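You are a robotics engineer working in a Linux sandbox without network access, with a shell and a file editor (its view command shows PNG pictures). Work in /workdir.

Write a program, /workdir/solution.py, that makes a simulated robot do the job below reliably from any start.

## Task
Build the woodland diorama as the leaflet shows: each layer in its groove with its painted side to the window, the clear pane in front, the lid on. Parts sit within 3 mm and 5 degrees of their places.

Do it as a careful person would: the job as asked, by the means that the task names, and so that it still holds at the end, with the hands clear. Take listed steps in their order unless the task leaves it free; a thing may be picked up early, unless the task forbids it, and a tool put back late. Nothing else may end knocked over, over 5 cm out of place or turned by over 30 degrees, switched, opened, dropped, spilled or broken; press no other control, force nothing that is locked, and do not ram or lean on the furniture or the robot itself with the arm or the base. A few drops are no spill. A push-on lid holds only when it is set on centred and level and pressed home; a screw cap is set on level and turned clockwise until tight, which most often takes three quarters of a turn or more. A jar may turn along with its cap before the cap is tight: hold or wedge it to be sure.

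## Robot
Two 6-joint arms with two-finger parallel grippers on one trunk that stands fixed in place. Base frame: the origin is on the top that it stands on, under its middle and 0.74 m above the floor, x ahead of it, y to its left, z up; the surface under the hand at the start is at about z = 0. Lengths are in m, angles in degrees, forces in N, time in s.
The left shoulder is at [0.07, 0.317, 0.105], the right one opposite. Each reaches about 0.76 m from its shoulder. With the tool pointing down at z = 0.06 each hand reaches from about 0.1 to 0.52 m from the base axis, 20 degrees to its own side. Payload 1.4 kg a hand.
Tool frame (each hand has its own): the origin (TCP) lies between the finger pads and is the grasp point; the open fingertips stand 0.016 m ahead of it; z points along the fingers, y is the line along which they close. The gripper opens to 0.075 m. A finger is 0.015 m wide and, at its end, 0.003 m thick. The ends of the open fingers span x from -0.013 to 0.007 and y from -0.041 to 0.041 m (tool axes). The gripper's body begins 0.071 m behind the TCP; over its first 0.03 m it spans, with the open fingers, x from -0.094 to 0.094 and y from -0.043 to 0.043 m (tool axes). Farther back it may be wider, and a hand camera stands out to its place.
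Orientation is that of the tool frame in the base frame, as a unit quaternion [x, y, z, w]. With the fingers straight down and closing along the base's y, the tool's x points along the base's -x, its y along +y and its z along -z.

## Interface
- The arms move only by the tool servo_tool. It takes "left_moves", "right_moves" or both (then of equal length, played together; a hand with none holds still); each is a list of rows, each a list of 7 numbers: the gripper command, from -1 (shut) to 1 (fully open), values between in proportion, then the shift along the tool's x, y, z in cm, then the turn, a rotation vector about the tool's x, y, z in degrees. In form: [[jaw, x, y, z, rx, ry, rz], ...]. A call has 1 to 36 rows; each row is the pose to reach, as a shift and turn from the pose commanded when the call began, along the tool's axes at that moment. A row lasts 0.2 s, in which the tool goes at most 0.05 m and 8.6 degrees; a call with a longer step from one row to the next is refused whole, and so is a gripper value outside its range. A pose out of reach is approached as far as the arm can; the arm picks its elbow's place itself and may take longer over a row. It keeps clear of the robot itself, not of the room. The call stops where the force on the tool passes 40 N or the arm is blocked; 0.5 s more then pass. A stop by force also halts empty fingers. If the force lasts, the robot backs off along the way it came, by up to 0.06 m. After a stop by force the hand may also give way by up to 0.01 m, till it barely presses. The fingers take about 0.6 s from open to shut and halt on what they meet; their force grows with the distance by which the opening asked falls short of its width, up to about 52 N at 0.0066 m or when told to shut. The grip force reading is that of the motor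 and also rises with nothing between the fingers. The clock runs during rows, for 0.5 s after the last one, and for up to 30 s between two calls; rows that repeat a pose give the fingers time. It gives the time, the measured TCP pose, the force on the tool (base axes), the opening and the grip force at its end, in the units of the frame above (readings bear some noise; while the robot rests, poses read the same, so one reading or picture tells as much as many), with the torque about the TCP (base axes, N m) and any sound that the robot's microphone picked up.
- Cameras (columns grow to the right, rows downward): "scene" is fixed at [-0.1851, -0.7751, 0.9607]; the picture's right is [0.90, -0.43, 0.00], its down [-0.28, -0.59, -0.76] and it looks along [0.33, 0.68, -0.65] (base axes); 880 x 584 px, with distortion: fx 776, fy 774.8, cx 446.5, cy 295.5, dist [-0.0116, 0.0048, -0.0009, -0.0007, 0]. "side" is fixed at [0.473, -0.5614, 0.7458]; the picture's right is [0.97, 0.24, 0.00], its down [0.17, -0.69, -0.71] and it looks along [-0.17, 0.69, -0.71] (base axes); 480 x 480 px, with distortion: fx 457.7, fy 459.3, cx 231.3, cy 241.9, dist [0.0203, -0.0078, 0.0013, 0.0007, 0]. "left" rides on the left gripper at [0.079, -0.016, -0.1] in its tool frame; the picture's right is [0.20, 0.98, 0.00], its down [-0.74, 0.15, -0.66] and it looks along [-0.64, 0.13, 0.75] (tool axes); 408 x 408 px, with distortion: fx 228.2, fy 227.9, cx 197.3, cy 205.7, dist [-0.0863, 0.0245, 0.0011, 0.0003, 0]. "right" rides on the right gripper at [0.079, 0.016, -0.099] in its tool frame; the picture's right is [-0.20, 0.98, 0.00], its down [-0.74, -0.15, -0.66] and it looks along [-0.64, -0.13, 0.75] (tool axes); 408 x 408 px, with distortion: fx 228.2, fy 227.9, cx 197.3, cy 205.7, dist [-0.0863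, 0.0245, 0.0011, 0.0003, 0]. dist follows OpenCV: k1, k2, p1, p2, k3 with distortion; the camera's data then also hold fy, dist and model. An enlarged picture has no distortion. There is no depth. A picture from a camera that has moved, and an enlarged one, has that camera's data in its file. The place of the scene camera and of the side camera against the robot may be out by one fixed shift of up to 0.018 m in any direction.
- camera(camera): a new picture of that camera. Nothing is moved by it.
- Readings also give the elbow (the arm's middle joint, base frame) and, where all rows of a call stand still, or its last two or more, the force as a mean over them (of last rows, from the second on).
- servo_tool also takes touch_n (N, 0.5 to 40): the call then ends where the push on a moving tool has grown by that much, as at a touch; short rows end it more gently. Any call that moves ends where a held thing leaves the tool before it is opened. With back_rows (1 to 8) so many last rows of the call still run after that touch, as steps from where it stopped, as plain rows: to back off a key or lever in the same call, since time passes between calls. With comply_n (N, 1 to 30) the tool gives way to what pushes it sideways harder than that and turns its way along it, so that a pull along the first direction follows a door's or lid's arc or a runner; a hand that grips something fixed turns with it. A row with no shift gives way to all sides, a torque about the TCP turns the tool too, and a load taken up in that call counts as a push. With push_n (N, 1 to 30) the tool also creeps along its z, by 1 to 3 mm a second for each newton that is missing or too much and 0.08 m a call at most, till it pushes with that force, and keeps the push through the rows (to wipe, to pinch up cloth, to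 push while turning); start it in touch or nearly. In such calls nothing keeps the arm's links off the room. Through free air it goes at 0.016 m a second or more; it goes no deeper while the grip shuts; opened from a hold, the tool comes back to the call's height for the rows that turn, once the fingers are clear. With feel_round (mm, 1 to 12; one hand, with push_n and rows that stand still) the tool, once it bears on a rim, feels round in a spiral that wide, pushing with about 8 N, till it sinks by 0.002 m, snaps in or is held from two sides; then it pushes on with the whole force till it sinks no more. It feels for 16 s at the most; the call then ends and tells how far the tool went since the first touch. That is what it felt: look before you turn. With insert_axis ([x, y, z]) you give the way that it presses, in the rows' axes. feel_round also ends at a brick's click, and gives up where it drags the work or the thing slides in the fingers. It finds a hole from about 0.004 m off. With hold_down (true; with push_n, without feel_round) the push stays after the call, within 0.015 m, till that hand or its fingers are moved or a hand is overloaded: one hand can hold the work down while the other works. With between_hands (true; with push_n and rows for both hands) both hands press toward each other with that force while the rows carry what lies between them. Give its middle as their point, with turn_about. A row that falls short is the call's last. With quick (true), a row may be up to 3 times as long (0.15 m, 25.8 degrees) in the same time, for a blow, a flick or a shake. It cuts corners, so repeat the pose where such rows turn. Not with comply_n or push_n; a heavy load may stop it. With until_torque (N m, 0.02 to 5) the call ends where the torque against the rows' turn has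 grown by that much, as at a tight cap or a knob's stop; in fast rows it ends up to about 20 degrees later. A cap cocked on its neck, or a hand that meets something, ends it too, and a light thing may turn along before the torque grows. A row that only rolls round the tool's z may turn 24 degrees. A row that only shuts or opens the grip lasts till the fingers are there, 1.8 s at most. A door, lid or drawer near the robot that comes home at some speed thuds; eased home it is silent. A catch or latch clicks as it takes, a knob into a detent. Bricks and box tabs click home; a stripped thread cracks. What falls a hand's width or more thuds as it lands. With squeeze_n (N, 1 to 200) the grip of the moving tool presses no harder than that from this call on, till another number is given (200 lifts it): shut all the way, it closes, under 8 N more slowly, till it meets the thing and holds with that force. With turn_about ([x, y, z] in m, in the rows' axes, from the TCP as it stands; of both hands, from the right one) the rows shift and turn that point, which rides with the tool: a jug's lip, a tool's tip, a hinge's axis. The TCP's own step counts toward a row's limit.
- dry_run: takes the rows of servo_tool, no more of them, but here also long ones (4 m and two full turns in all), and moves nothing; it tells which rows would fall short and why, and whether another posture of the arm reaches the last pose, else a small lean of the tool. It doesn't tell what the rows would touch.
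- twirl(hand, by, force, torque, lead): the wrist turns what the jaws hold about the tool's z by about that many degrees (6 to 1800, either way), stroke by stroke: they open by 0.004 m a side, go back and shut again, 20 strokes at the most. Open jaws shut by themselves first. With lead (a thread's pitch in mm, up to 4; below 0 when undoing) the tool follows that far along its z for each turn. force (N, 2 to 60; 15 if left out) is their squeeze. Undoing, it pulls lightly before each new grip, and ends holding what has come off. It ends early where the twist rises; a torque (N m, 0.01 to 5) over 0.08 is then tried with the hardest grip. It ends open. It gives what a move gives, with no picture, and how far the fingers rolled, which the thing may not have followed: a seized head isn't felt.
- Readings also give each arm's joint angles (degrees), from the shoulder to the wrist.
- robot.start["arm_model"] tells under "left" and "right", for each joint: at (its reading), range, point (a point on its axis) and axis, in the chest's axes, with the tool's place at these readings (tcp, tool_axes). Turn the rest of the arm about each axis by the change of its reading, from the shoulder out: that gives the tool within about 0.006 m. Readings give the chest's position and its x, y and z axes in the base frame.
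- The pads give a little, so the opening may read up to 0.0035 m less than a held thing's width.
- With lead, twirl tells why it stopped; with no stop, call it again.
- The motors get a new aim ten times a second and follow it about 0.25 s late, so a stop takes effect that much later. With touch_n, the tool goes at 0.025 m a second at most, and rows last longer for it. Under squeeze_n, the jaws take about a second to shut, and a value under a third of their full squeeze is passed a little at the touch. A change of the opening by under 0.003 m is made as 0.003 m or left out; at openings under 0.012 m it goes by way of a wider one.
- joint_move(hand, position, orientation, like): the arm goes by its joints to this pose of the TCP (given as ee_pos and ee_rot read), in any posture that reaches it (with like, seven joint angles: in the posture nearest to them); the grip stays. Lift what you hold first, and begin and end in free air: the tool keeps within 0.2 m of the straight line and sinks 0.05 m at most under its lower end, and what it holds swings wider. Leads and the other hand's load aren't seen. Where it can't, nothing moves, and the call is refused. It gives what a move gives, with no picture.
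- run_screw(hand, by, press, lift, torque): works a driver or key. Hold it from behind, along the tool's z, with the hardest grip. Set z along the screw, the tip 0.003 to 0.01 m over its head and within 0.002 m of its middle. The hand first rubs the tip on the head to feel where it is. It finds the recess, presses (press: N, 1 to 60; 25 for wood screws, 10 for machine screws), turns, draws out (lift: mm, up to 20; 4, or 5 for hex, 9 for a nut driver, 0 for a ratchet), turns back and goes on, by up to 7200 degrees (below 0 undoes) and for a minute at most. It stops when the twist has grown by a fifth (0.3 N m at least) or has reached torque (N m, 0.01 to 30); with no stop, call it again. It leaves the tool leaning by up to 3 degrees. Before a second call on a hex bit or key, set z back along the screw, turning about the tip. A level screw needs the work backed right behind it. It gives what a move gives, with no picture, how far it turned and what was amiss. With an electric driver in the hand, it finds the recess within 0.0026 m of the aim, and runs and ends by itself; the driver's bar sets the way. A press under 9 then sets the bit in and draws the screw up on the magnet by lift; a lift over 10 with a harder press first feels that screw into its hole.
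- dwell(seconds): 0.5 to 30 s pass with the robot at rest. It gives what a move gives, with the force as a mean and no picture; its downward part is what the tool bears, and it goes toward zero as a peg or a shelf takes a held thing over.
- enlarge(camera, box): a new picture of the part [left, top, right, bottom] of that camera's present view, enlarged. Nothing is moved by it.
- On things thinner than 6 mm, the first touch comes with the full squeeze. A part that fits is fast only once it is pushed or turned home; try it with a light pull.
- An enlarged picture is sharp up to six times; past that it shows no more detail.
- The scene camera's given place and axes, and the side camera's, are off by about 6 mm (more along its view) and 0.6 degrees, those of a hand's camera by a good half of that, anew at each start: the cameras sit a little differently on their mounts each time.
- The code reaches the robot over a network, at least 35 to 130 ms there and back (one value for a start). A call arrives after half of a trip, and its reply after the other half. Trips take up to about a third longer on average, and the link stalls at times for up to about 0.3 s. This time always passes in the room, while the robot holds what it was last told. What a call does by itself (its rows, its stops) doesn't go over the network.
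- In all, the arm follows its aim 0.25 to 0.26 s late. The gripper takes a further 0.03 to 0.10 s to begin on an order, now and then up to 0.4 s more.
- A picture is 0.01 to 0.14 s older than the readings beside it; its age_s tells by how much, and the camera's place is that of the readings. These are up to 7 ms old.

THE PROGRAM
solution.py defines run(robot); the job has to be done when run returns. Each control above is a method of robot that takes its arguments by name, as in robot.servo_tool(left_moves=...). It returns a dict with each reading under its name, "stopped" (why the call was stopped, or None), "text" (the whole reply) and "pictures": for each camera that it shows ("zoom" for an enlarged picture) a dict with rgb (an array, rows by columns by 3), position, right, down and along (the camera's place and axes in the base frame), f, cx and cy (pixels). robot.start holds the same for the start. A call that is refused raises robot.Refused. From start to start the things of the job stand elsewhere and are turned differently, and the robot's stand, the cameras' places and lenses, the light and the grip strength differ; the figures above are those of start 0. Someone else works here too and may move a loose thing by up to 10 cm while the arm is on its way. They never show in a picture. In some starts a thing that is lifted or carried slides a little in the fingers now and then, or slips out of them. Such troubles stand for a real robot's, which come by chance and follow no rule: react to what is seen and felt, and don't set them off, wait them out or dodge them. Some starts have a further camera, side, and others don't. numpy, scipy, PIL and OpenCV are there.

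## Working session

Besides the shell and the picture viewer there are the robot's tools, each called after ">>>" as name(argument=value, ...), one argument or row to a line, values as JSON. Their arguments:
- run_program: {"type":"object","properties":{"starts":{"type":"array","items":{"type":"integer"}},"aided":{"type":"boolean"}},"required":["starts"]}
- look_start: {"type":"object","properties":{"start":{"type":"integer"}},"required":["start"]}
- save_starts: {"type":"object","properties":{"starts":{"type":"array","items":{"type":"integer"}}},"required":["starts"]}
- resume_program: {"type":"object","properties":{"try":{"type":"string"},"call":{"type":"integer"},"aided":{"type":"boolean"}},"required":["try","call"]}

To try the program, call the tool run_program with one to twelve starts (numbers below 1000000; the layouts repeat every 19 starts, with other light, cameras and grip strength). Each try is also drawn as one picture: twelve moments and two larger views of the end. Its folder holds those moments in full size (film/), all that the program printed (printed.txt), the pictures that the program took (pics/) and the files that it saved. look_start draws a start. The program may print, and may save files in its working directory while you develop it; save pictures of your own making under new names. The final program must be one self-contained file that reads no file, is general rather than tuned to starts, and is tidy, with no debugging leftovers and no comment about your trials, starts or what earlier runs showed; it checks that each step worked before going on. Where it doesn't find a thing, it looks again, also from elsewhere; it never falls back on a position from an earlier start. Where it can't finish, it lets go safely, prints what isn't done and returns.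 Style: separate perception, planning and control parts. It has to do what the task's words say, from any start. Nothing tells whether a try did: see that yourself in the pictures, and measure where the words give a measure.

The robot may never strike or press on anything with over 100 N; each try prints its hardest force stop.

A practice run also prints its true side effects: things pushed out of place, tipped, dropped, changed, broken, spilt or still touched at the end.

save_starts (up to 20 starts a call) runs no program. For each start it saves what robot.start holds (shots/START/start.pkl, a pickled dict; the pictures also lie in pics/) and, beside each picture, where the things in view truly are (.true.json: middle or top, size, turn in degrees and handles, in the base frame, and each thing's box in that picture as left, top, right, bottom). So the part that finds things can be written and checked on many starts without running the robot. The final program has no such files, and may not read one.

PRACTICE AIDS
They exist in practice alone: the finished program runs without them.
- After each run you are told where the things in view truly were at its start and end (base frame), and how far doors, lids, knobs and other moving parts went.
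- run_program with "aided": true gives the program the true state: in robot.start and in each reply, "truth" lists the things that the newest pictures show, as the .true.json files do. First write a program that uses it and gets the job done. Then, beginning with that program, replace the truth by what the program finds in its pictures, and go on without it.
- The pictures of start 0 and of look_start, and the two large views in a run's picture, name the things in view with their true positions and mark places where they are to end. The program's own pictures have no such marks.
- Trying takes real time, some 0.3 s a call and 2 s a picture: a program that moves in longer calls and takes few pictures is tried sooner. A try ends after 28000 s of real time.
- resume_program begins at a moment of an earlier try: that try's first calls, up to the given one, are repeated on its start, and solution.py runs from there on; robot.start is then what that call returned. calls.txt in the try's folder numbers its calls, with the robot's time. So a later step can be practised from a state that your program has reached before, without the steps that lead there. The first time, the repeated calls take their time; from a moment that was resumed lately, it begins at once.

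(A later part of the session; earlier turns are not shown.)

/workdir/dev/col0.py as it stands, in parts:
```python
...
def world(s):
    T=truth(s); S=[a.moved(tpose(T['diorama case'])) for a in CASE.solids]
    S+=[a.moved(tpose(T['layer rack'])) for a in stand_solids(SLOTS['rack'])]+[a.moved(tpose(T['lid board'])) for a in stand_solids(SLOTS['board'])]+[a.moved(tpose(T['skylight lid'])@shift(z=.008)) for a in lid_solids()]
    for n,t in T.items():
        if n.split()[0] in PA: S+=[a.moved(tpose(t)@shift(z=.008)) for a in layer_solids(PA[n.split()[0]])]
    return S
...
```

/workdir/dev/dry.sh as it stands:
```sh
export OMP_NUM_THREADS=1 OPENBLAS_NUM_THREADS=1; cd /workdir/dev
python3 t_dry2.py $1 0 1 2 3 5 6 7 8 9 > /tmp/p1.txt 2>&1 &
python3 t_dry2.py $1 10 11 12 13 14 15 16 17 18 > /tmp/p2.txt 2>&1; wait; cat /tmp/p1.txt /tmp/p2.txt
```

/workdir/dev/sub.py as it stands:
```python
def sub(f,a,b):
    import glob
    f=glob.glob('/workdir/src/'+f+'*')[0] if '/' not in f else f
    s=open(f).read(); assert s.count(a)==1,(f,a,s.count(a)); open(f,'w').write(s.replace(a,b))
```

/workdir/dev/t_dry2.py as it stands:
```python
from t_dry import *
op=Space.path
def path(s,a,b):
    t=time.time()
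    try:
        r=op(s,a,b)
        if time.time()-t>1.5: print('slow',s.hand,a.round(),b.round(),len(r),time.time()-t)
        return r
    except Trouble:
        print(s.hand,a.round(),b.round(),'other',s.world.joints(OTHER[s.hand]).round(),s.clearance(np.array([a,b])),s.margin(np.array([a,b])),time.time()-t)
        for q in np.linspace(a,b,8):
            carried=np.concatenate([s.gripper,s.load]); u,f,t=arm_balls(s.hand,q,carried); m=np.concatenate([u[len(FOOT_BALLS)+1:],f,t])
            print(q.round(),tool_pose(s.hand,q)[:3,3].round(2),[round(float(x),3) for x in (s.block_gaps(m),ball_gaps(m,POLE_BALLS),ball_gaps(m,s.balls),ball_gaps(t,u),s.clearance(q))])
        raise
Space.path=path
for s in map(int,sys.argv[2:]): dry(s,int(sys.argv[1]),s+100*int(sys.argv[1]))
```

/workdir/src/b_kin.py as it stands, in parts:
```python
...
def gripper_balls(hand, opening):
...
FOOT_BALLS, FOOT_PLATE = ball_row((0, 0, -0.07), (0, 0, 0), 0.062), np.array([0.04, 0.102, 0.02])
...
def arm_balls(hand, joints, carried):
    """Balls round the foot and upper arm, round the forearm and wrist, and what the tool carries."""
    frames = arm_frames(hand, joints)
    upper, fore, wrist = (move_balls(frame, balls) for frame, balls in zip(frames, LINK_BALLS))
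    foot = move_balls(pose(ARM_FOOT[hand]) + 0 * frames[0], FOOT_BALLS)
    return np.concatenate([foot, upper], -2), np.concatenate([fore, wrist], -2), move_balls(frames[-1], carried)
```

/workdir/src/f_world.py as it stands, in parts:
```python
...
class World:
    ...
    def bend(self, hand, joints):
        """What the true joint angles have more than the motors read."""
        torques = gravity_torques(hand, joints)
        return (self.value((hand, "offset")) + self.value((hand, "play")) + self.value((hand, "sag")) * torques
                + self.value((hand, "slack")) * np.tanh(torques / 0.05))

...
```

```bash
cd /workdir/dev && export OMP_NUM_THREADS=1 OPENBLAS_NUM_THREADS=1; python3 - <<'E'
from sub import sub
sub('h_p',"gripper_balls(other, world.opening[other])[::2]), -2)","gripper_balls(other, world.opening[other])), -2)")
sub('h_p','''        moving = np.concatenate([upper[..., len(FOOT_BALLS) + 1:, :], fore, tool], -2)
''','''        read = arm_balls(self.hand, joints - self.world.bend(self.hand, joints), self.gripper[::2])
        moving, as_read = (np.concatenate(arm, -2)[..., len(FOOT_BALLS) + 1:, :] for arm in ((upper, fore, tool), read))
''')
sub('h_p','''        as_read = np.concatenate(arm_balls(self.hand, joints - self.world.bend(self.hand, joints), self.gripper[::2]), -2)
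''','')
E
time sh dry.sh 1 | cut -c1-110 | tail -20; for r in 027_start208 027_start216 025_start198; do grep -B14 'Setback: this grip' ../runs/$r/debug.txt | grep -v fit# | cut -c1-110 | sed 's/  */ /g' | tail -4; grep -A30 'Setback: this grip' ../runs/$r/debug.txt | grep -m1 -E '^(hand_over|seat)'; done
```

```text
 2 201 218 189 238 227 202 193 363H 165 16s
 3 188 177 191 296H 195 187 155 178 156 16s
 5 194 202 203 226 187 178 175 338H 163 16s
 6 179 193 172 174 221 179 197 208 161 18s
 7 170 204 176 185 160 164 337H 358H 156 14s
 8 218 314H 160 313H 227 201 172 183 151 20s
 9 176 200 190 184 172 150 210 201 164 12s
slow left [  18.   -4.   73.   71.  -43. -107.] [ -95.  -50.  136.   67.   52. -100.] 4 2.090527296066284
10 181 239 167 188 239 189 210 204 152 18s
11 172 216 366H 164 177 170 245 356H 156 13s
slow left [ 39. -35. 114.  79. -56.  55.] [-101.  -45.  122.   75.   35.  -47.] 6 3.981228828430176
12 186 205 200 160 217 186 202 267 187 20s
13 331H 198 172 324H 323H 307H 316H 172 157 13s
14 188 176 193 177 161 162 165 231 155 18s
15 191 252 212 164 216 186 174 177 177 16s
16 179 208 172 319H 188 149 219 164 152 17s
slow left [  1.  14.  81.  66. -67.  93.] [-91. -14. 121.  25.  27.  19.] 6 5.240187406539917
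17 196 203 169 208 255 238 206 371H 179 23s
slow left [-86.  -2.  82.  47.  14. -22.] [-79.  60.  48. -11.  -1.   0.] 3 7.491310358047485
18 193 210 224 182 170 190 164 345H 149 21s
 call235 left rows14 lag [-0.1 0.3 0.2 -1.9 -0.6 -0.2] strain 4.9 F [-0.8, 0.7, 1.2] w 0.0031 
 call236 right rows28 lag [ 0.4 0.3 -0.3 0.3 0.6 0.8] strain 2.9 F [0.5, 0.0, -0.5] w 0.0363 
 off seat [ -5.6 6.5 108.4 0.5 2.1 0.1] in hand [-0.3 0.3 0.6 -0.2 0.4 0. ]
Setback: this grip does not take the clear pane to its place.
hand_over ['clear pane'] t=438.2 real=621 call=241
 call269 left rows11 lag [ 0. -0. 0.1 -1.5 -0.1 -0. ] strain 5.6 F [-0.2, 0.3, 0.5] w 0.0032 
 off seat [-1. -1. 81.1 -0.2 1.4 0. ] in hand [ 1.3 0.1 1.1 -0.1 0.5 -0.1]
 call272 left rows7 lag [ 0.1 -0.7 0.2 -0.1 0. -0. ] strain 5.4 F [0.5, 0.4, -0.6] w 0.0032 
Setback: this grip does not take the clear pane to its place.
hand_over ['clear pane'] t=473.7 real=652 call=275
 call28 right rows16 lag [ 0.1 0.2 0. -0. 0.5 -0.3] strain 2.2 F [-1.9, -0.4, -1.9] w 0.0031 
 call29 left rows16 lag [-0.1 -0.2 0.4 -0.7 0.3 0.2] strain 1.8 F [0.3, 0.2, 1.0] w 0.0749 
 off seat [ 1.1 1.6 118.3 -0.5 -1.8 -0.1] in hand [ 1.7 0.1 2.7 0. -1.6 -0.2]
Setback: this grip does not take the blue layer to its place.
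hand_over ['blue layer'] t=78.9 real=95 call=34
real	2m41.307s
user	4m40.837s
sys	0m2.658s
```

```bash
cd /workdir && ls && wc -l src/*.py && cat build.sh && ls runs | tail -5
```

```text
build.sh
dev
old
pics
runs
shots
solution.py
src
start0
truths.txt
v
   131 src/a_geometry.py
   107 src/b_kin.py
   191 src/c_kit.py
    83 src/d_view.py
   241 src/e_edges.py
   209 src/e_fallen.py
   188 src/f_world.py
   147 src/g_eyes.py
   454 src/h_plan.py
   193 src/h_rescue.py
    64 src/h_upright.py
   119 src/i_arms.py
   180 src/j_scout.py
   185 src/k_hands.py
   128 src/l_job.py
  2620 total
#!/bin/sh
# build.sh [debug]: concatenates src/*.py into solution.py
cd /workdir; cat src/*.py > solution.py
if [ "$1" = debug ]; then cat dev/debug.py $2 >> solution.py; fi
python3 -c "import ast;ast.parse(open('/workdir/solution.py').read())"
027_start212
027_start214
027_start215
027_start216
027_start232
```

```bash
cd /workdir && cat src/h_rescue.py src/l_job.py
```

```text
# ======================================================================
# Planning: picking up a layer that has fallen
# ======================================================================

# ways: the tool's poses on the part, from afar to the grip. held: its pose there once the part hangs in the fingers.
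# press: how far the fingertips are pushed on into the ground if they get down to it.
Holds = namedtuple("Holds", "ways held opening press costs")
# lift: the shift that frees the part.
Rescue = namedtuple("Rescue", "cost hand way held opening press lift")
GRAZING = 0.003


def rim_frames(count):
    """Random frames on a layer's outline: x along it, z outward, y out of either face."""
    quarter, half = RANDOM.integers(4, size=count), np.array([LAYER_HALF, LAYER_HEIGHT / 2])
    along = RANDOM.uniform(-1, 1, count) * (half[quarter % 2] - 0.008)
    return (shift(z=LAYER_HEIGHT / 2) @ turn("y", 90 * quarter) @ shift(along, 0, half[1 - quarter % 2])
            @ turn("z", RANDOM.choice((0, 180), count)))


def rim_holds(opening=0.024, count=120000):
    """Pinches on the faces. Where the gap under the rim is small, the tool is pitched and one finger scoops."""
    tilt, pitch = RANDOM.normal(0, 22, count).clip(-60, 60), RANDOM.uniform(-25, 62, count).clip(0)
    overlap, under = 0.004 * 6 ** RANDOM.random(count), RANDOM.uniform(-0.006, 0.009, count).clip(0.003 * (pitch < 25))
    rims, inward = rim_frames(count) @ turn("y", 180), turn("y", tilt)
    depth = shift(z=overlap - FINGERTIP) @ turn("z", RANDOM.choice((0, 180), count))
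    tools = shift(y=-LAYER_FACE - under) @ turn("x", pitch) @ inward @ shift(y=opening / 2) @ depth
    before = pose(-(overlap + 0.005)[:, None] * inward[:, :3, 2]) @ tools
    ways = np.concatenate([before[:, None] @ shift(z=[-BACK_OFF, -0.008, -0.002]), tools[:, None]], 1, dtype=np.float32)
    astride = apply(tools, (0, 0, FINGERTIP))[:, 1] + opening / 2 * np.abs(tools[:, 1, 1]) > LAYER_FACE + 0.002
    lever = np.linalg.norm(rims[:, :3, 3] - LAYER_HEIGHT / 2 * UP, axis=1)
    costs = (tilt / 40) ** 2 * (1 + pitch / 20) + pitch / 15 + 0.03 / overlap - 200 * under + 20 * lever
    return Holds((np.float32(rims[:, None]) @ ways)[astride], (rims @ inward @ depth)[astride], opening, 0.0, costs[astride])


@lru_cache(maxsize=None)
def room_map(name):
    """How far each mm of a layer's plane, from 0.1 m before its origin on, is from its material."""
    steps, eye = np.arange(-100, 150) / 1000, np.array([0, -100.0, 0])
    free = np.isinf(FALLEN_MODELS[name].first_hit(eye, corners(steps, [0], steps) - eye)[0]).reshape(len(steps), -1)
    return cv2.distanceTransform(np.uint8(free), cv2.DIST_L2, 5) / 1000


def room_at(name, points):
    cells = np.int32(1000 * points + 100.5).clip(0, len(room_map(name)) - 1)
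    return room_map(name)[cells[..., 0], cells[..., 2]]


def bar_holds(name, opening, count=12000):
    """Pinches across a bar of the frame, with one finger in the window."""
    rims, steps = rim_frames(count), np.arange(1, 50) / 1000
    width = steps[(room_at(name, apply(rims, -steps[:, None] * UP)) > 0).argmax(1)]
    fitting = np.abs(opening - width - 0.019) < 0.007
    rims, width, count = rims[fitting], width[fitting], fitting.sum()
    tilt, pitch = RANDOM.normal(0, (22, 7), (count, 2)).clip(-45, 45).T
    through, fingers = RANDOM.uniform(-0.006, 0.008, count).clip(0), finger_balls(opening)
    tools = turn("x", 90) @ turn("z", RANDOM.choice((0, 180), count)) @ turn("x", pitch) @ turn("y", tilt)
    tips = move_balls(tools @ shift(z=-FINGERTIP), fingers[fingers[:, 2] > PINCH])
    rise = (tips[..., 3] - tips[..., 1]).max(1) - LAYER_FACE - through
    tools = rims @ shift(0, rise, -width / 2) @ tools @ shift(z=-FINGERTIP)
    balls = move_balls(tools, fingers)
    room = np.hypot(room_at(name, balls[..., :3]), (np.abs(balls[..., 1]) - LAYER_FACE).clip(0)) - balls[..., 3]
    free = room.min(1) > 0.0015
    costs = 4 + (tilt / 30) ** 2 + (pitch / 6) ** 2 - 300 * through + 600 * (0.004 - room.min(1)).clip(0)
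    return Holds(tools[free, None] @ shift(z=[-BACK_OFF, -0.018, -0.008, 0]), tools[free], opening, GRAZING, costs[free])


def reachable_holds(space, placed, holds, count=12):
    """The cheapest holds that an arm can get to, each with its cost. The fingertips may graze what is below."""
    joints = solve_joints(space.hand, placed @ holds.ways[:, -1])
    order = np.nonzero(joint_margin(joints) > 0)[0]
    costs = holds.costs[order] + (12 - space.margin(joints[order])).clip(0) / 4
    tips, needed, found = space.gripper[space.gripper[:, 2] > PINCH][::2], GRAZING + 0.0005 - holds.press / 2, []
    for batch in np.array_split(np.argsort(costs), len(order) // 150 + 1) if len(order) else ():
        ways = shift(z=[0, 0, GRAZING, GRAZING]) @ placed @ holds.ways[order[batch]]
        joints = solve_joints(space.hand, ways)
        clearance = np.where(space.margin(joints).min(1) > 3, space.block_gaps(move_balls(ways[:, -1], tips)), -1)
        for step in -1, 0, 2, 1:
            hopeful = clearance > needed
            if hopeful.any():
                clearance[hopeful] = np.minimum(clearance[hopeful], space.clearance(joints[hopeful, step]))
        found += [(order[index], costs[index]) for index in batch[clearance > needed]]
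        if len(found) >= count:
            break
    return found[:count]


def best_lift(space, name, tool, held):
    """The shift that frees a part best from a pose of the tool, and its cost."""
    normal = (tool @ inverse(held))[:3, 1]
    slants = np.r_[np.outer((0, -0.15, 0.15, -0.5, 0.5), normal), np.c_[circle(0.5)[::2], np.zeros(6)]]
    lifts = np.concatenate([length * unit(UP + slants) for length in (0.03, 0.06, 0.09, 0.13)])
    tools = pose(lifts[:, None] * np.array([[0.2], [0.6], [1]])) @ tool
    joints = solve_joints(space.hand, tools)
    easy = space.margin(joints).min(1) > 2
    if not easy.any():
        return UP, BARRED
    gaps = space.block_gaps(move_balls(tools[easy] @ inverse(held), part_balls(name)))
    costs = ((gaps < 0) @ (0.5, 1, 10) + 150 * (0.02 - gaps[:, -1]).clip(0) + 12 * (1 - unit(lifts[easy])[:, 2])
             + BARRED * (space.clearance(joints[easy]).min(1) < 0.002))
    return lifts[easy][costs.argmin()], costs.min()


def grounded(world, name):
    """A loose part's pose, raised or lowered a little so that it just touches what it rests on."""
    rises = np.linspace(-0.004, 0.004, 17)
    poses = shift(z=rises) @ world.pose(name)
    gaps = Space(world, "left", 0.0, [name]).block_gaps(move_balls(poses, part_balls(name)))
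    return poses[(np.abs(gaps) + 0.3 * np.abs(rises)).argmin()]


def plan_rescue(world, name):
    """The best way for either hand to pick up a layer, wherever it lies or leans."""
    placed, options = grounded(world, name), []
    for holds, hand in product([rim_holds(), bar_holds(name, 0.028), bar_holds(name, 0.042)], HANDS):
        space = Space(world, hand, holds.opening, (name, OTHER[hand]))
        for index, cost in reachable_holds(space, placed, holds):
            tool = placed @ holds.ways[index, -1]
            lift, lift_cost = best_lift(space, name, tool, holds.held[index])
            press = holds.press * (space.block_gaps(move_balls(shift(z=-0.0015) @ tool, space.gripper)) < 0)
            options.append(Rescue(cost + lift_cost, hand, holds.ways[index], holds.held[index], holds.opening, press, lift))
    best = min(options, key=lambda option: option.cost, default=None)
    if best is None or best.cost >= BARRED:
        raise NoWay(f"the fingers cannot get at the {name}")
    return best


# ======================================================================
# Planning: a layer without a window that lies flat cannot be pinched. Both
# hands lift it by its edges and lay it across standing layers.
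# ======================================================================

# track: poses of a frame under the layer's middle, with z up and x toward the left hand. tools: their poses in it.
Hoist = namedtuple("Hoist", "track tools")
CARRYING_HEIGHT, STAND_OFF = POST_TOP + 0.022, 0.008


@lru_cache(maxsize=None)
def edge_pushes(count=4000):
    """Poses in which a corner of the shut fingertips meets an edge that faces +x; the most upright come first."""
    yaw, lean, tilt = RANDOM.uniform((0, -25, -50), (360, 25, 50), (count, 3)).T
    turns = turn("z", yaw) @ turn("x", lean) @ turn("y", 180 + tilt)
    tips = apply(turns, np.r_[corners((-0.006, 0.004), both(0.003), [FINGERTIP]), corners((-0.016, 0.005), both(0.005), [0.004])])
    corner = tips[np.arange(count), tips[..., 0].argmin(1)]
    height = corner[:, 2] - tips[..., 2].min(1)
    tools = (pose(height[:, None] * UP - corner) @ turns)[height < 0.0022]
    return tools[np.argsort(tools[:, 2, 2])]


def underside(placed):
    """A frame under the middle of a lying layer, with z up."""
    return placed @ shift(z=LAYER_HEIGHT / 2) @ turn("x", -90 * np.sign(placed[2, 1])) @ shift(z=-LAYER_FACE)


def shelves(world):
    """Points on top of two standing layers where a lying one would jut out over their ends."""
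    tops = [world.pose(name) @ shift(z=LAYER_HEIGHT) for stand in ("case", *SLOTS) for name in world.riders(stand)
            if name in LAYERS]
    return [(a[:3, 3] + b[:3, 3]) / 2 + along * a[:3, 0] for a, b in combinations(tops, 2) for along in both(0.04)
            if 0.035 < gap(a, b)[0] < 0.05]


def plan_hoist(world, name, placed):
    """How both hands take a layer from a pose in which it lies to a shelf, or None."""
    spaces = {hand: Space(world, hand, 0.0, (name, OTHER[hand])) for hand in HANDS}

    def passable(hand, track, tools, room):
        joints = solve_joints(hand, track @ tools[:, None])
        easy = np.nonzero(spaces[hand].margin(joints).min(1) > 4)[0][:150]
        return tools[[index for index in easy if spaces[hand].clearance(joints[index]).min() > room]]

    for quarter in RANDOM.permutation(4):
        start, half = underside(placed) @ turn("z", 90 * quarter), (LAYER_HALF, LAYER_HEIGHT / 2)[quarter % 2]
        yaw = np.degrees(np.arctan2(start[1, 0], start[0, 0]))
        above, load = on_table(*start[:2, 3], yaw, CARRYING_HEIGHT), move_balls(inverse(start) @ placed, part_balls(name))
        tools = {hand: turn("z", 90 - 90 * SIDE[hand]) @ shift(x=half) @ edge_pushes() for hand in HANDS}
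        for hand in HANDS:
            rising = [shift(z=0.006) @ start @ shift(x=SIDE[hand] * STAND_OFF), *subdivided([start, above], 2)]
            tools[hand] = passable(hand, np.array(rising), tools[hand], 0.003)
        for shelf, spin in product(sorted(shelves(world), key=lambda point: np.linalg.norm(point - above[:3, 3])),
                                   (0, -30, 30, -60, 60)) if all(map(len, tools.values())) else ():
            track = [start, above, on_table(*shelf[:2], yaw + spin, CARRYING_HEIGHT), on_table(*shelf[:2], yaw + spin, shelf[2])]
            steps = subdivided(track, 3)[1:-1]
            if spaces["left"].block_gaps(move_balls(steps, load)).min() < 0.002:
                continue
            for pair in product(*(passable(hand, steps[2:], tools[hand], 0.003)[::3] for hand in HANDS)):
                arms = [np.concatenate(arm_balls(hand, solve_joints(hand, steps[[0, -1]] @ tool), spaces[hand].gripper), -2)
                        for hand, tool in zip(HANDS, pair)]
                if ball_gaps(*arms).min() > 0.03:
                    return Hoist(np.array(track), dict(zip(HANDS, pair)))
    return None


# ======================================================================
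# Control: the job, step by step
# ======================================================================

ATTEMPTS, MOST_REGRIPS = 12, 4


def persist(name, step, recover):
    """Try a step on a thing until it works, recovering from each setback."""
    for attempt in range(ATTEMPTS):
        try:
            if attempt:
                recover(name)
            return step(name)
        except Trouble as trouble:
            print(f"Setback: {trouble}.")
    raise Hopeless(f"the {name} could not be put in place")


class Job:
    def __init__(self, robot):
        self.world = World(robot.start)
        self.eyes, self.arms = Eyes(robot, self.world), Arms(robot, self.world)
        self.scout = Scout(self.world, self.eyes, self.arms)
        self.hands = Hands(self.world, self.scout, self.arms)
        self.done = []

    def check_seated(self, name):
        watcher = max(HANDS, key=lambda hand: self.eyes.marks_in_view(hand, name))
        self.scout.confirm(["case", name], watcher, 2)
        if self.world.off_seat(name)[:, 2].max() > 0.0028:
            raise Trouble(f"the {name} is not home")
        self.world.put(name, "case", SEATS[name], SEATED)

    def take_stock(self, name):
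        """After some trouble, find out anew where things are."""
        world, scout, hand = self.world, self.scout, self.world.holder(name)
        if hand and self.arms.empty(hand):
            world.put(name, None, shift(z=-0.03) @ world.pose(name), ROUGHLY)
        parent = world.things[name].parent
        if parent in HANDS:
            if name != "case":
                scout.locate("case")
            world.doubt_grip(name)
            if not self.eyes.look([name], scout.cameras(hand), 2)[0]:
                scout.find_in_fingers(name, hand)
            return
        if parent in SLOTS:
            scout.locate(parent)
            scout.locate("case")
            near = hands_by_nearness(world.middle(name))[0]
            scout.point_camera(near, name, 0.5)
            if self.eyes.look([parent, name], scout.cameras(near))[1]:
                return
        scout.find_fallen(name)
        if name in SEATS and np.less(gap(world.relative(name, "case"), SEATS[name]), (0.005, 4)).all():
            world.put(name, "case", SEATS[name], LET_GO)

    def retrieve(self, name):
        """Pick a fallen layer up, or else bring it to where that can be done."""
        try:
            rescue = plan_rescue(self.world, name)
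        except NoWay:
            hoist = plan_hoist(self.world, name, grounded(self.world, name))
            if hoist is None:
                raise
            self.hands.hoist(name, hoist)
            self.scout.find_fallen(name)
        else:
            self.hands.pick_up(name, rescue, LIGHT_SQUEEZE)
            self.scout.find_in_fingers(name, rescue.hand)

    def install(self, name):
        """Take a part from wherever it is now to its seat."""
        world, hands = self.world, self.hands
        for _ in range(MOST_REGRIPS + 2):
            self.scout.inspect_case()
            parent = world.things[name].parent
            if parent == "case":
                return self.check_seated(name)
            if parent not in HANDS:
                step = hands.pick if parent or name == "lid" else self.retrieve
            elif seating_track(world, parent, name, world.relative(parent, name)) is None:
                step = hands.set_down if name == "lid" else hands.hand_over
            else:
                step = hands.seat
            step(name)
        raise Trouble(f"no grip has taken the {name} to its place")

    def stand_up(self, name):
        """Get the case upright, with its window toward the robot."""
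        for _ in range(MOST_REGRIPS):
            if not self.world.holder(name):
                self.scout.inspect_case()
                if faces_robot(self.world.pose(name)):
                    return
                self.hands.pick_up(name, plan_case_lift(self.world), FULL_SQUEEZE)
            self.scout.watch(name, OTHER[self.world.holder(name)], wanted=3)
            self.hands.set_down(name)
            self.scout.find_fallen(name)
        raise Trouble("no grip has stood the case up")

    def build(self):
        self.scout.survey()
        persist("case", self.stand_up, self.take_stock)
        for name in SEATS:
            persist(name, self.install, self.take_stock)
            self.done.append(name)

    def finish(self):
        """Lay down whatever is still held, and take the hands clear."""
        for name in filter(self.world.holder, list(self.world.things)):
            with suppress(Trouble):
                self.hands.set_down(name)
        for hand in HANDS:
            with suppress(Trouble):
                self.arms.park(hand)


def run(robot):
    job = Job(robot)
    try:
        job.build()
    except (Trouble, Hopeless) as reason:
        print(f"Gave up: {reason}. Not in place: " + ", ".join(name for name in SEATS if name not in job.done) + ".")
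    job.finish()
```

```bash
cd /workdir && cat src/i_arms.py src/k_hands.py
```

```text
# ======================================================================
# Control: moving the arms so that their true poses are the wanted ones
# ======================================================================

# How far a joint trails its command while it moves, and at most while it sticks.
JOINT_FRICTION = np.array([0.05, 0.18, 0.1, 0.38, 0.42, 0.5])
JOINT_STICTION = np.array([0.3, 0.5, 0.6, 0.8, 0.8, 0.8])
BRISK, CAREFUL, GENTLE = (0.038, 6.5), (0.015, 4.0), (0.005, 1.5)
FULL_SQUEEZE = 200


class Arms:
    def __init__(self, robot, world):
        self.robot, self.world, self.readings = robot, world, robot.start
        self.jaw = dict.fromkeys(HANDS, 1.0)
        self.aim_at_readings()

    def aim_at_readings(self):
        """At the start and after a stop, both arms are commanded to where they are."""
        self.aim = {hand: read_pose(self.readings, hand) for hand in HANDS}
        self.trim, self.aim_unknown = {hand: np.zeros(6) for hand in HANDS}, set()

    def rows(self, hand, aims):
        twists = pose_to_twist(inverse(self.aim[hand]) @ np.array(aims))
        return np.c_[np.full(len(aims), self.jaw[hand]), 100 * twists[:, :3], np.degrees(twists[:, 3:])].tolist()

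    def send(self, aims, **options):
        """Command a row for each of some poses of one hand, or of both."""
        for first in range(0, max(map(len, aims.values())), 36):
            batches = {hand: poses[first:first + 36] for hand, poses in aims.items()}
            try:
                self.readings = self.robot.servo_tool(
                    **{hand + "_moves": self.rows(hand, batch) for hand, batch in batches.items()}, **options)
            except self.robot.Refused as refusal:
                raise Trouble(f"a move was refused: {refusal}") from None
            self.world.note_readings(self.readings)
            self.aim.update({hand: batch[-1] for hand, batch in batches.items()})
            if self.readings["stopped"]:
                self.aim_at_readings()
                raise Trouble(self.readings["stopped"])
            if "hand out of reach" in self.readings["text"]:
                for hand in batches:
                    self.aim[hand], self.trim[hand] = read_pose(self.readings, hand), np.zeros(6)
                    self.aim_unknown.add(hand)
                raise Trouble("a move fell short")

    def aim_afresh(self, hand):
        """After a move that fell short the command is only roughly known. A joint move in free air sets it."""
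        aim = self.aim[hand]
        with suppress(self.robot.Refused):
            self.readings = self.robot.joint_move(
                hand=hand, position=aim[:3, 3].tolist(), orientation=Rotation.from_matrix(aim[:3, :3]).as_quat().tolist(),
                like=self.readings[hand + "_joint angles"])
            self.world.note_readings(self.readings)
            self.aim_unknown.discard(hand)

    def strain(self, hand):
        """How far something holds the soft arm off its command."""
        return gap(self.aim[hand], read_pose(self.readings, hand))[0]

    def follow(self, paths, pace):
        """Take one arm, or both in step, through true postures; pace is the longest shift and turn of a row."""
        dense, steps = {}, []
        for hand, path in paths.items():
            path = np.array([self.world.motors[hand], *self.world.motors_for(hand, np.array(path))])
            dense[hand] = np.concatenate([np.linspace(a, b, 30, endpoint=False) for a, b in zip(path, path[1:])] + [path[-1:]])
            tools = tool_pose(hand, dense[hand])
            steps.append(np.max(np.transpose(gap(tools[:-1], tools[1:])) / pace, 1))
        effort = np.r_[0, np.cumsum(np.max(steps, 0) + 1e-6)]
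        ease = np.minimum.reduce([np.full(len(effort), 1.0), 0.35 + effort / 2, 0.25 + (effort[-1] - effort) / 2])
        clock = np.r_[0, np.cumsum(np.diff(effort) / ease[1:])]
        ticks, aims = np.linspace(0, clock[-1], int(clock[-1]) + 2), {}
        for hand in paths:
            motors = np.array([np.interp(ticks, clock, joint) for joint in dense[hand].T]).T
            lead = JOINT_FRICTION * np.tanh(np.diff(motors, axis=0) / 0.04)
            aims[hand] = list(tool_pose(hand, (motors[1:] + lead + self.trim[hand]).clip(JOINT_LOW, JOINT_HIGH)))
        bridge = int(np.max([np.divide(gap(self.aim[hand], aims[hand][0]), BRISK) for hand in paths])) + 1
        self.send({hand: [blend(self.aim[hand], poses[0], k / bridge) for k in range(1, bridge)] + poses + poses[-1:] * 2
                   for hand, poses in aims.items()})

    def travel(self, hand, joints, pace=BRISK):
        """Go to a posture by a path that keeps clear of everything."""
        self.trim[hand] = np.zeros(6)
        if not np.allclose(joints, self.world.joints(hand)):
            space = Space(self.world, hand, self.world.opening[hand])
            self.follow({hand: space.path(self.world.joints(hand), joints)[1:]}, pace)
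        if hand in self.aim_unknown:
            self.aim_afresh(hand)

    def park(self, hand):
        self.travel(hand, raised(SIDE[hand] * 10))

    def glide(self, hand, tools, pace):
        """Take the tool through some poses in straight lines."""
        self.follow({hand: solve_joints(hand, subdivided([self.world.pose(hand), *tools]))}, pace)

    def settle(self, hand, tool, points=((0, 0, 0),)):
        """Work against friction and load until some points, in the tool's frame, are in place. Gives their miss."""
        wanted = self.world.motors_for(hand, solve_joints(hand, tool))
        for gain in 0.8, 0.6, 0.5, 0.5, 0:
            miss = np.linalg.norm(apply(tool, points) - apply(self.world.pose(hand), points), axis=1).max()
            lag = solve_joints(hand, self.aim[hand]) - self.world.motors[hand]
            self.trim[hand] = lag - lag.clip(-JOINT_STICTION, JOINT_STICTION)
            if miss < 0.0023 - 0.0015 * gain or not gain:
                return miss
            motors = self.world.motors[hand] + lag + (gain * (wanted - self.world.motors[hand])).clip(-2, 2)
            self.send({hand: [tool_pose(hand, motors.clip(JOINT_LOW, JOINT_HIGH))] * 3})

    def open_to(self, hand, opening, squeeze=FULL_SQUEEZE):
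        self.jaw[hand], self.trim[hand] = 2 * opening / FULL_OPENING - 1, np.zeros(6)
        self.send({hand: [self.aim[hand]] * 2}, squeeze_n=squeeze)

    def width(self, hand):
        return self.readings[hand + "_width"]

    def empty(self, hand):
        return self.jaw[hand] > -1 or self.width(hand) < 0.0015


# ======================================================================
# Control: handling the parts
# ======================================================================

EASY_STRAIN, LIGHT_SQUEEZE, EDGE_PRESS, FACE_PINCH = 0.005, 15, 0.007, 0.005


class Hands:
    def __init__(self, world, scout, arms):
        self.world, self.scout, self.arms = world, scout, arms

    def close_on(self, hand, name):
        """Shut the fingers on a part, and make sure that it is between them."""
        world = self.world
        before = world.relative(name, hand)
        self.arms.open_to(hand, 0.0)
        if self.arms.empty(hand) or not -0.003 < handling_of(name).width - self.arms.width(hand) < 0.0037:
            raise Trouble(f"the fingers missed the {name}")
        if name == "lid":
            knob = apply(before, (0, 0, KNOB_MIDDLE))
            world.put(name, hand, shift(y=-knob[1]) @ before, spread(2, 3))
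        else:
            normal = before[:3, 1]
            flat = twist_to_pose(np.r_[0, 0, 0, np.cross(normal, (0, np.sign(normal[1]), 0))]) @ before
            world.put(name, hand, shift(y=-flat[1, 3]) @ flat, spread((2, 0.3, 2), (0.3, 1, 0.4)))

    def back_off(self, hand, name):
        """Let go and withdraw. A finger that reaches through a layer's window has little room."""
        arms, wide = self.arms, handling_of(name).wide
        arms.open_to(hand, arms.width(hand) + 0.016 if FACE_PINCH < arms.width(hand) < 0.033 else wide)
        arms.glide(hand, [self.world.pose(hand) @ shift(z=-BACK_OFF)], CAREFUL)

    def pick(self, name):
        """Take a part that stands upright. If that fails, the part is left there and the hand withdraws."""
        world, scout, arms, handling = self.world, self.scout, self.arms, handling_of(name)
        hand, tool = choose_grip(world, name)
        stand, free = world.things[name], len(handling.lifting) - 1
        group = [stand.parent, name] if stand.parent else [name]
        track = lifting_track(world, hand, name, tool)
        scout.post_watcher(hand, name, tool, solve_joints(hand, track[[0, -1]]))
        arms.open_to(hand, handling.wide)
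        arms.travel(hand, solve_joints(hand, track[free]))
        world.doubt(group[0], NUDGED)
        scout.confirm(group, hand)
        track = lifting_track(world, hand, name, tool)
        try:
            arms.glide(hand, track[free::-1], CAREFUL)
            scout.confirm(group, hand)
            track = lifting_track(world, hand, name, tool)
            arms.settle(hand, track[0])
            self.close_on(hand, name)
            arms.glide(hand, track[1:4], GENTLE)
            if stand.parent and arms.strain(hand) > EASY_STRAIN and scout.in_place(stand.parent) is False:
                arms.glide(hand, track[2::-1], GENTLE)
                raise Trouble(f"the {name} sticks in its stand")
        except Trouble:
            arms.open_to(hand, handling.wide)
            if world.holder(name):
                world.put(name, *stand, IN_SLOT)
            arms.glide(hand, track[3:free + 1], CAREFUL)
            raise
        arms.glide(hand, track[4:], CAREFUL)

    def pick_up(self, name, rescue, squeeze):
        """Take a fallen thing in whatever way the fingers can get at it."""
        world, scout, arms = self.world, self.scout, self.arms
        hand, way = rescue.hand, world.pose(name) @ rescue.way
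        arms.travel(OTHER[hand], viewpoint(world, OTHER[hand], world.outline(name), lambda ways: ways[:, 2],
                                           solve_joints(hand, way[[0, -1]])))
        arms.open_to(hand, rescue.opening)
        arms.travel(hand, solve_joints(hand, way[0]))
        world.doubt(name, NUDGED)
        scout.confirm([name], hand, 2)
        try:
            arms.glide(hand, world.pose(name) @ rescue.way[:2], CAREFUL)
            scout.confirm([name], hand, 2)
            way = world.pose(name) @ rescue.way
            arms.settle(hand, way[1])
            arms.glide(hand, shift(z=-rescue.press) @ way[2:], GENTLE)
            if not rescue.press:
                arms.settle(hand, way[-1])
            arms.open_to(hand, 0.0, squeeze)
            if arms.empty(hand):
                raise Trouble(f"the fingers missed the {name}")
        except Trouble:
            arms.open_to(hand, rescue.opening)
            arms.glide(hand, way[2::-1], CAREFUL)
            raise
        world.put(name, hand, inverse(rescue.held), 3 * ROUGHLY)
        arms.glide(hand, [pose(rescue.lift) @ way[-1]], GENTLE)
        if arms.empty(hand):
            raise Trouble(f"the {name} did not come along")
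        if arms.width(hand) < FACE_PINCH:
            arms.open_to(hand, 0.0)

    def hoist(self, name, hoist):
        """Lift a lying layer between the fingertips of both hands. The soft arms keep up the pressure."""
        world, scout, arms = self.world, self.scout, self.arms
        frame = inverse(world.pose(name)) @ hoist.track[0]
        apart = {hand: shift(x=SIDE[hand] * STAND_OFF) @ hoist.tools[hand] for hand in HANDS}
        for hand in HANDS:
            arms.open_to(hand, 0.0)
            arms.park(hand)
        for hand in HANDS:
            arms.travel(hand, solve_joints(hand, shift(z=BACK_OFF) @ hoist.track[0] @ apart[hand]))
        world.doubt(name, NUDGED)
        scout.confirm([name], "left", 2)
        for hand in HANDS:
            arms.glide(hand, shift(z=[BACK_OFF, STAND_OFF]) @ world.pose(name) @ frame @ apart[hand], CAREFUL)
        scout.confirm([name], "left", 2)
        start, *carrying, end = world.pose(name) @ frame, *hoist.track[1:]
        paths = {}
        for hand in HANDS:
            arms.settle(hand, shift(z=STAND_OFF) @ start @ apart[hand])
            low, pressed = shift(z=-GRAZING) @ start, shift(x=-SIDE[hand] * EDGE_PRESS) @ hoist.tools[hand]
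            paths[hand] = solve_joints(hand, subdivided(
                [world.pose(hand), low @ apart[hand], *(np.array([low, *carrying, end]) @ pressed),
                 end @ apart[hand], carrying[-1] @ apart[hand]], 8))
        world.put(name, None, end @ inverse(frame), ROUGHLY)
        arms.follow(paths, GENTLE)

    def hand_over(self, name):
        """Pass a layer to the other hand, in the air between the arms."""
        world, scout, arms, giver = self.world, self.scout, self.arms, self.world.holder(name)
        taker = OTHER[giver]
        place, tool = plan_handover(world, giver, name)
        arms.open_to(taker, LAYER_HANDLING.wide)
        arms.park(taker)
        arms.travel(giver, solve_joints(giver, place @ world.relative(giver, name)))
        arms.travel(taker, solve_joints(taker, place @ tool @ shift(z=-BACK_OFF)))
        scout.watch(name, giver, wanted=3)
        try:
            arms.glide(taker, world.pose(name) @ tool @ shift(z=[-BACK_OFF, 0]), CAREFUL)
            scout.watch(name, giver)
            arms.settle(taker, world.pose(name) @ tool)
            self.close_on(taker, name)
        finally:
            self.back_off(OTHER[world.holder(name)], name)
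        arms.park(giver)

    def way_in(self, hand, name):
        track = seating_track(self.world, hand, name, self.world.relative(hand, name))
        if track is None:
            raise NoWay(f"this grip does not take the {name} to its place")
        return track

    def seat(self, name):
        """Lower a held part into its place under the cameras, and let go."""
        world, scout, arms, handling = self.world, self.scout, self.arms, handling_of(name)
        hand = world.holder(name)
        scout.post_watcher(hand, name, world.relative(hand, name))
        arms.travel(hand, solve_joints(hand, self.way_in(hand, name)[-1]))
        scout.post_watcher(hand, name, world.relative(hand, name))
        world.doubt("case", NUDGED)
        scout.watch(name, OTHER[hand], ["case"])
        track = self.way_in(hand, name)
        arms.glide(hand, track[:-4:-1], GENTLE)
        try:
            scout.watch(name, OTHER[hand], ["case"])
            track = self.way_in(hand, name)
            arms.settle(hand, track[-3], apply(world.relative(name, hand), MODELS[name].feet))
            arms.glide(hand, track[-4:-6:-1], GENTLE)
            scout.watch(name, OTHER[hand], ["case"])
            if (np.abs(world.off_seat(name)) > (0.004, 0.003, handling.seating[-4][0] - 0.003)).any():
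                raise Trouble(f"the {name} caught on the rim")
            track = self.way_in(hand, name)
        except Trouble:
            arms.glide(hand, track[-3:], CAREFUL)
            raise
        arms.glide(hand, track[-6::-1], GENTLE)
        arms.open_to(hand, handling.narrow)
        world.put(name, "case", SEATS[name], LET_GO)
        arms.glide(hand, track[1:3], CAREFUL)

    def set_down(self, name):
        """Stand the case, or lay a part, on a free bit of the table."""
        world, arms, hand = self.world, self.arms, self.world.holder(name)
        above, tool = standing_way(world) if name == "case" else laying_way(world, name)
        arms.park(OTHER[hand])
        arms.travel(hand, solve_joints(hand, above), CAREFUL)
        arms.glide(hand, [shift(z=-HOVER) @ tool], GENTLE)
        world.put(name, None, world.pose(name), ROUGHLY)
        self.back_off(hand, name)
```

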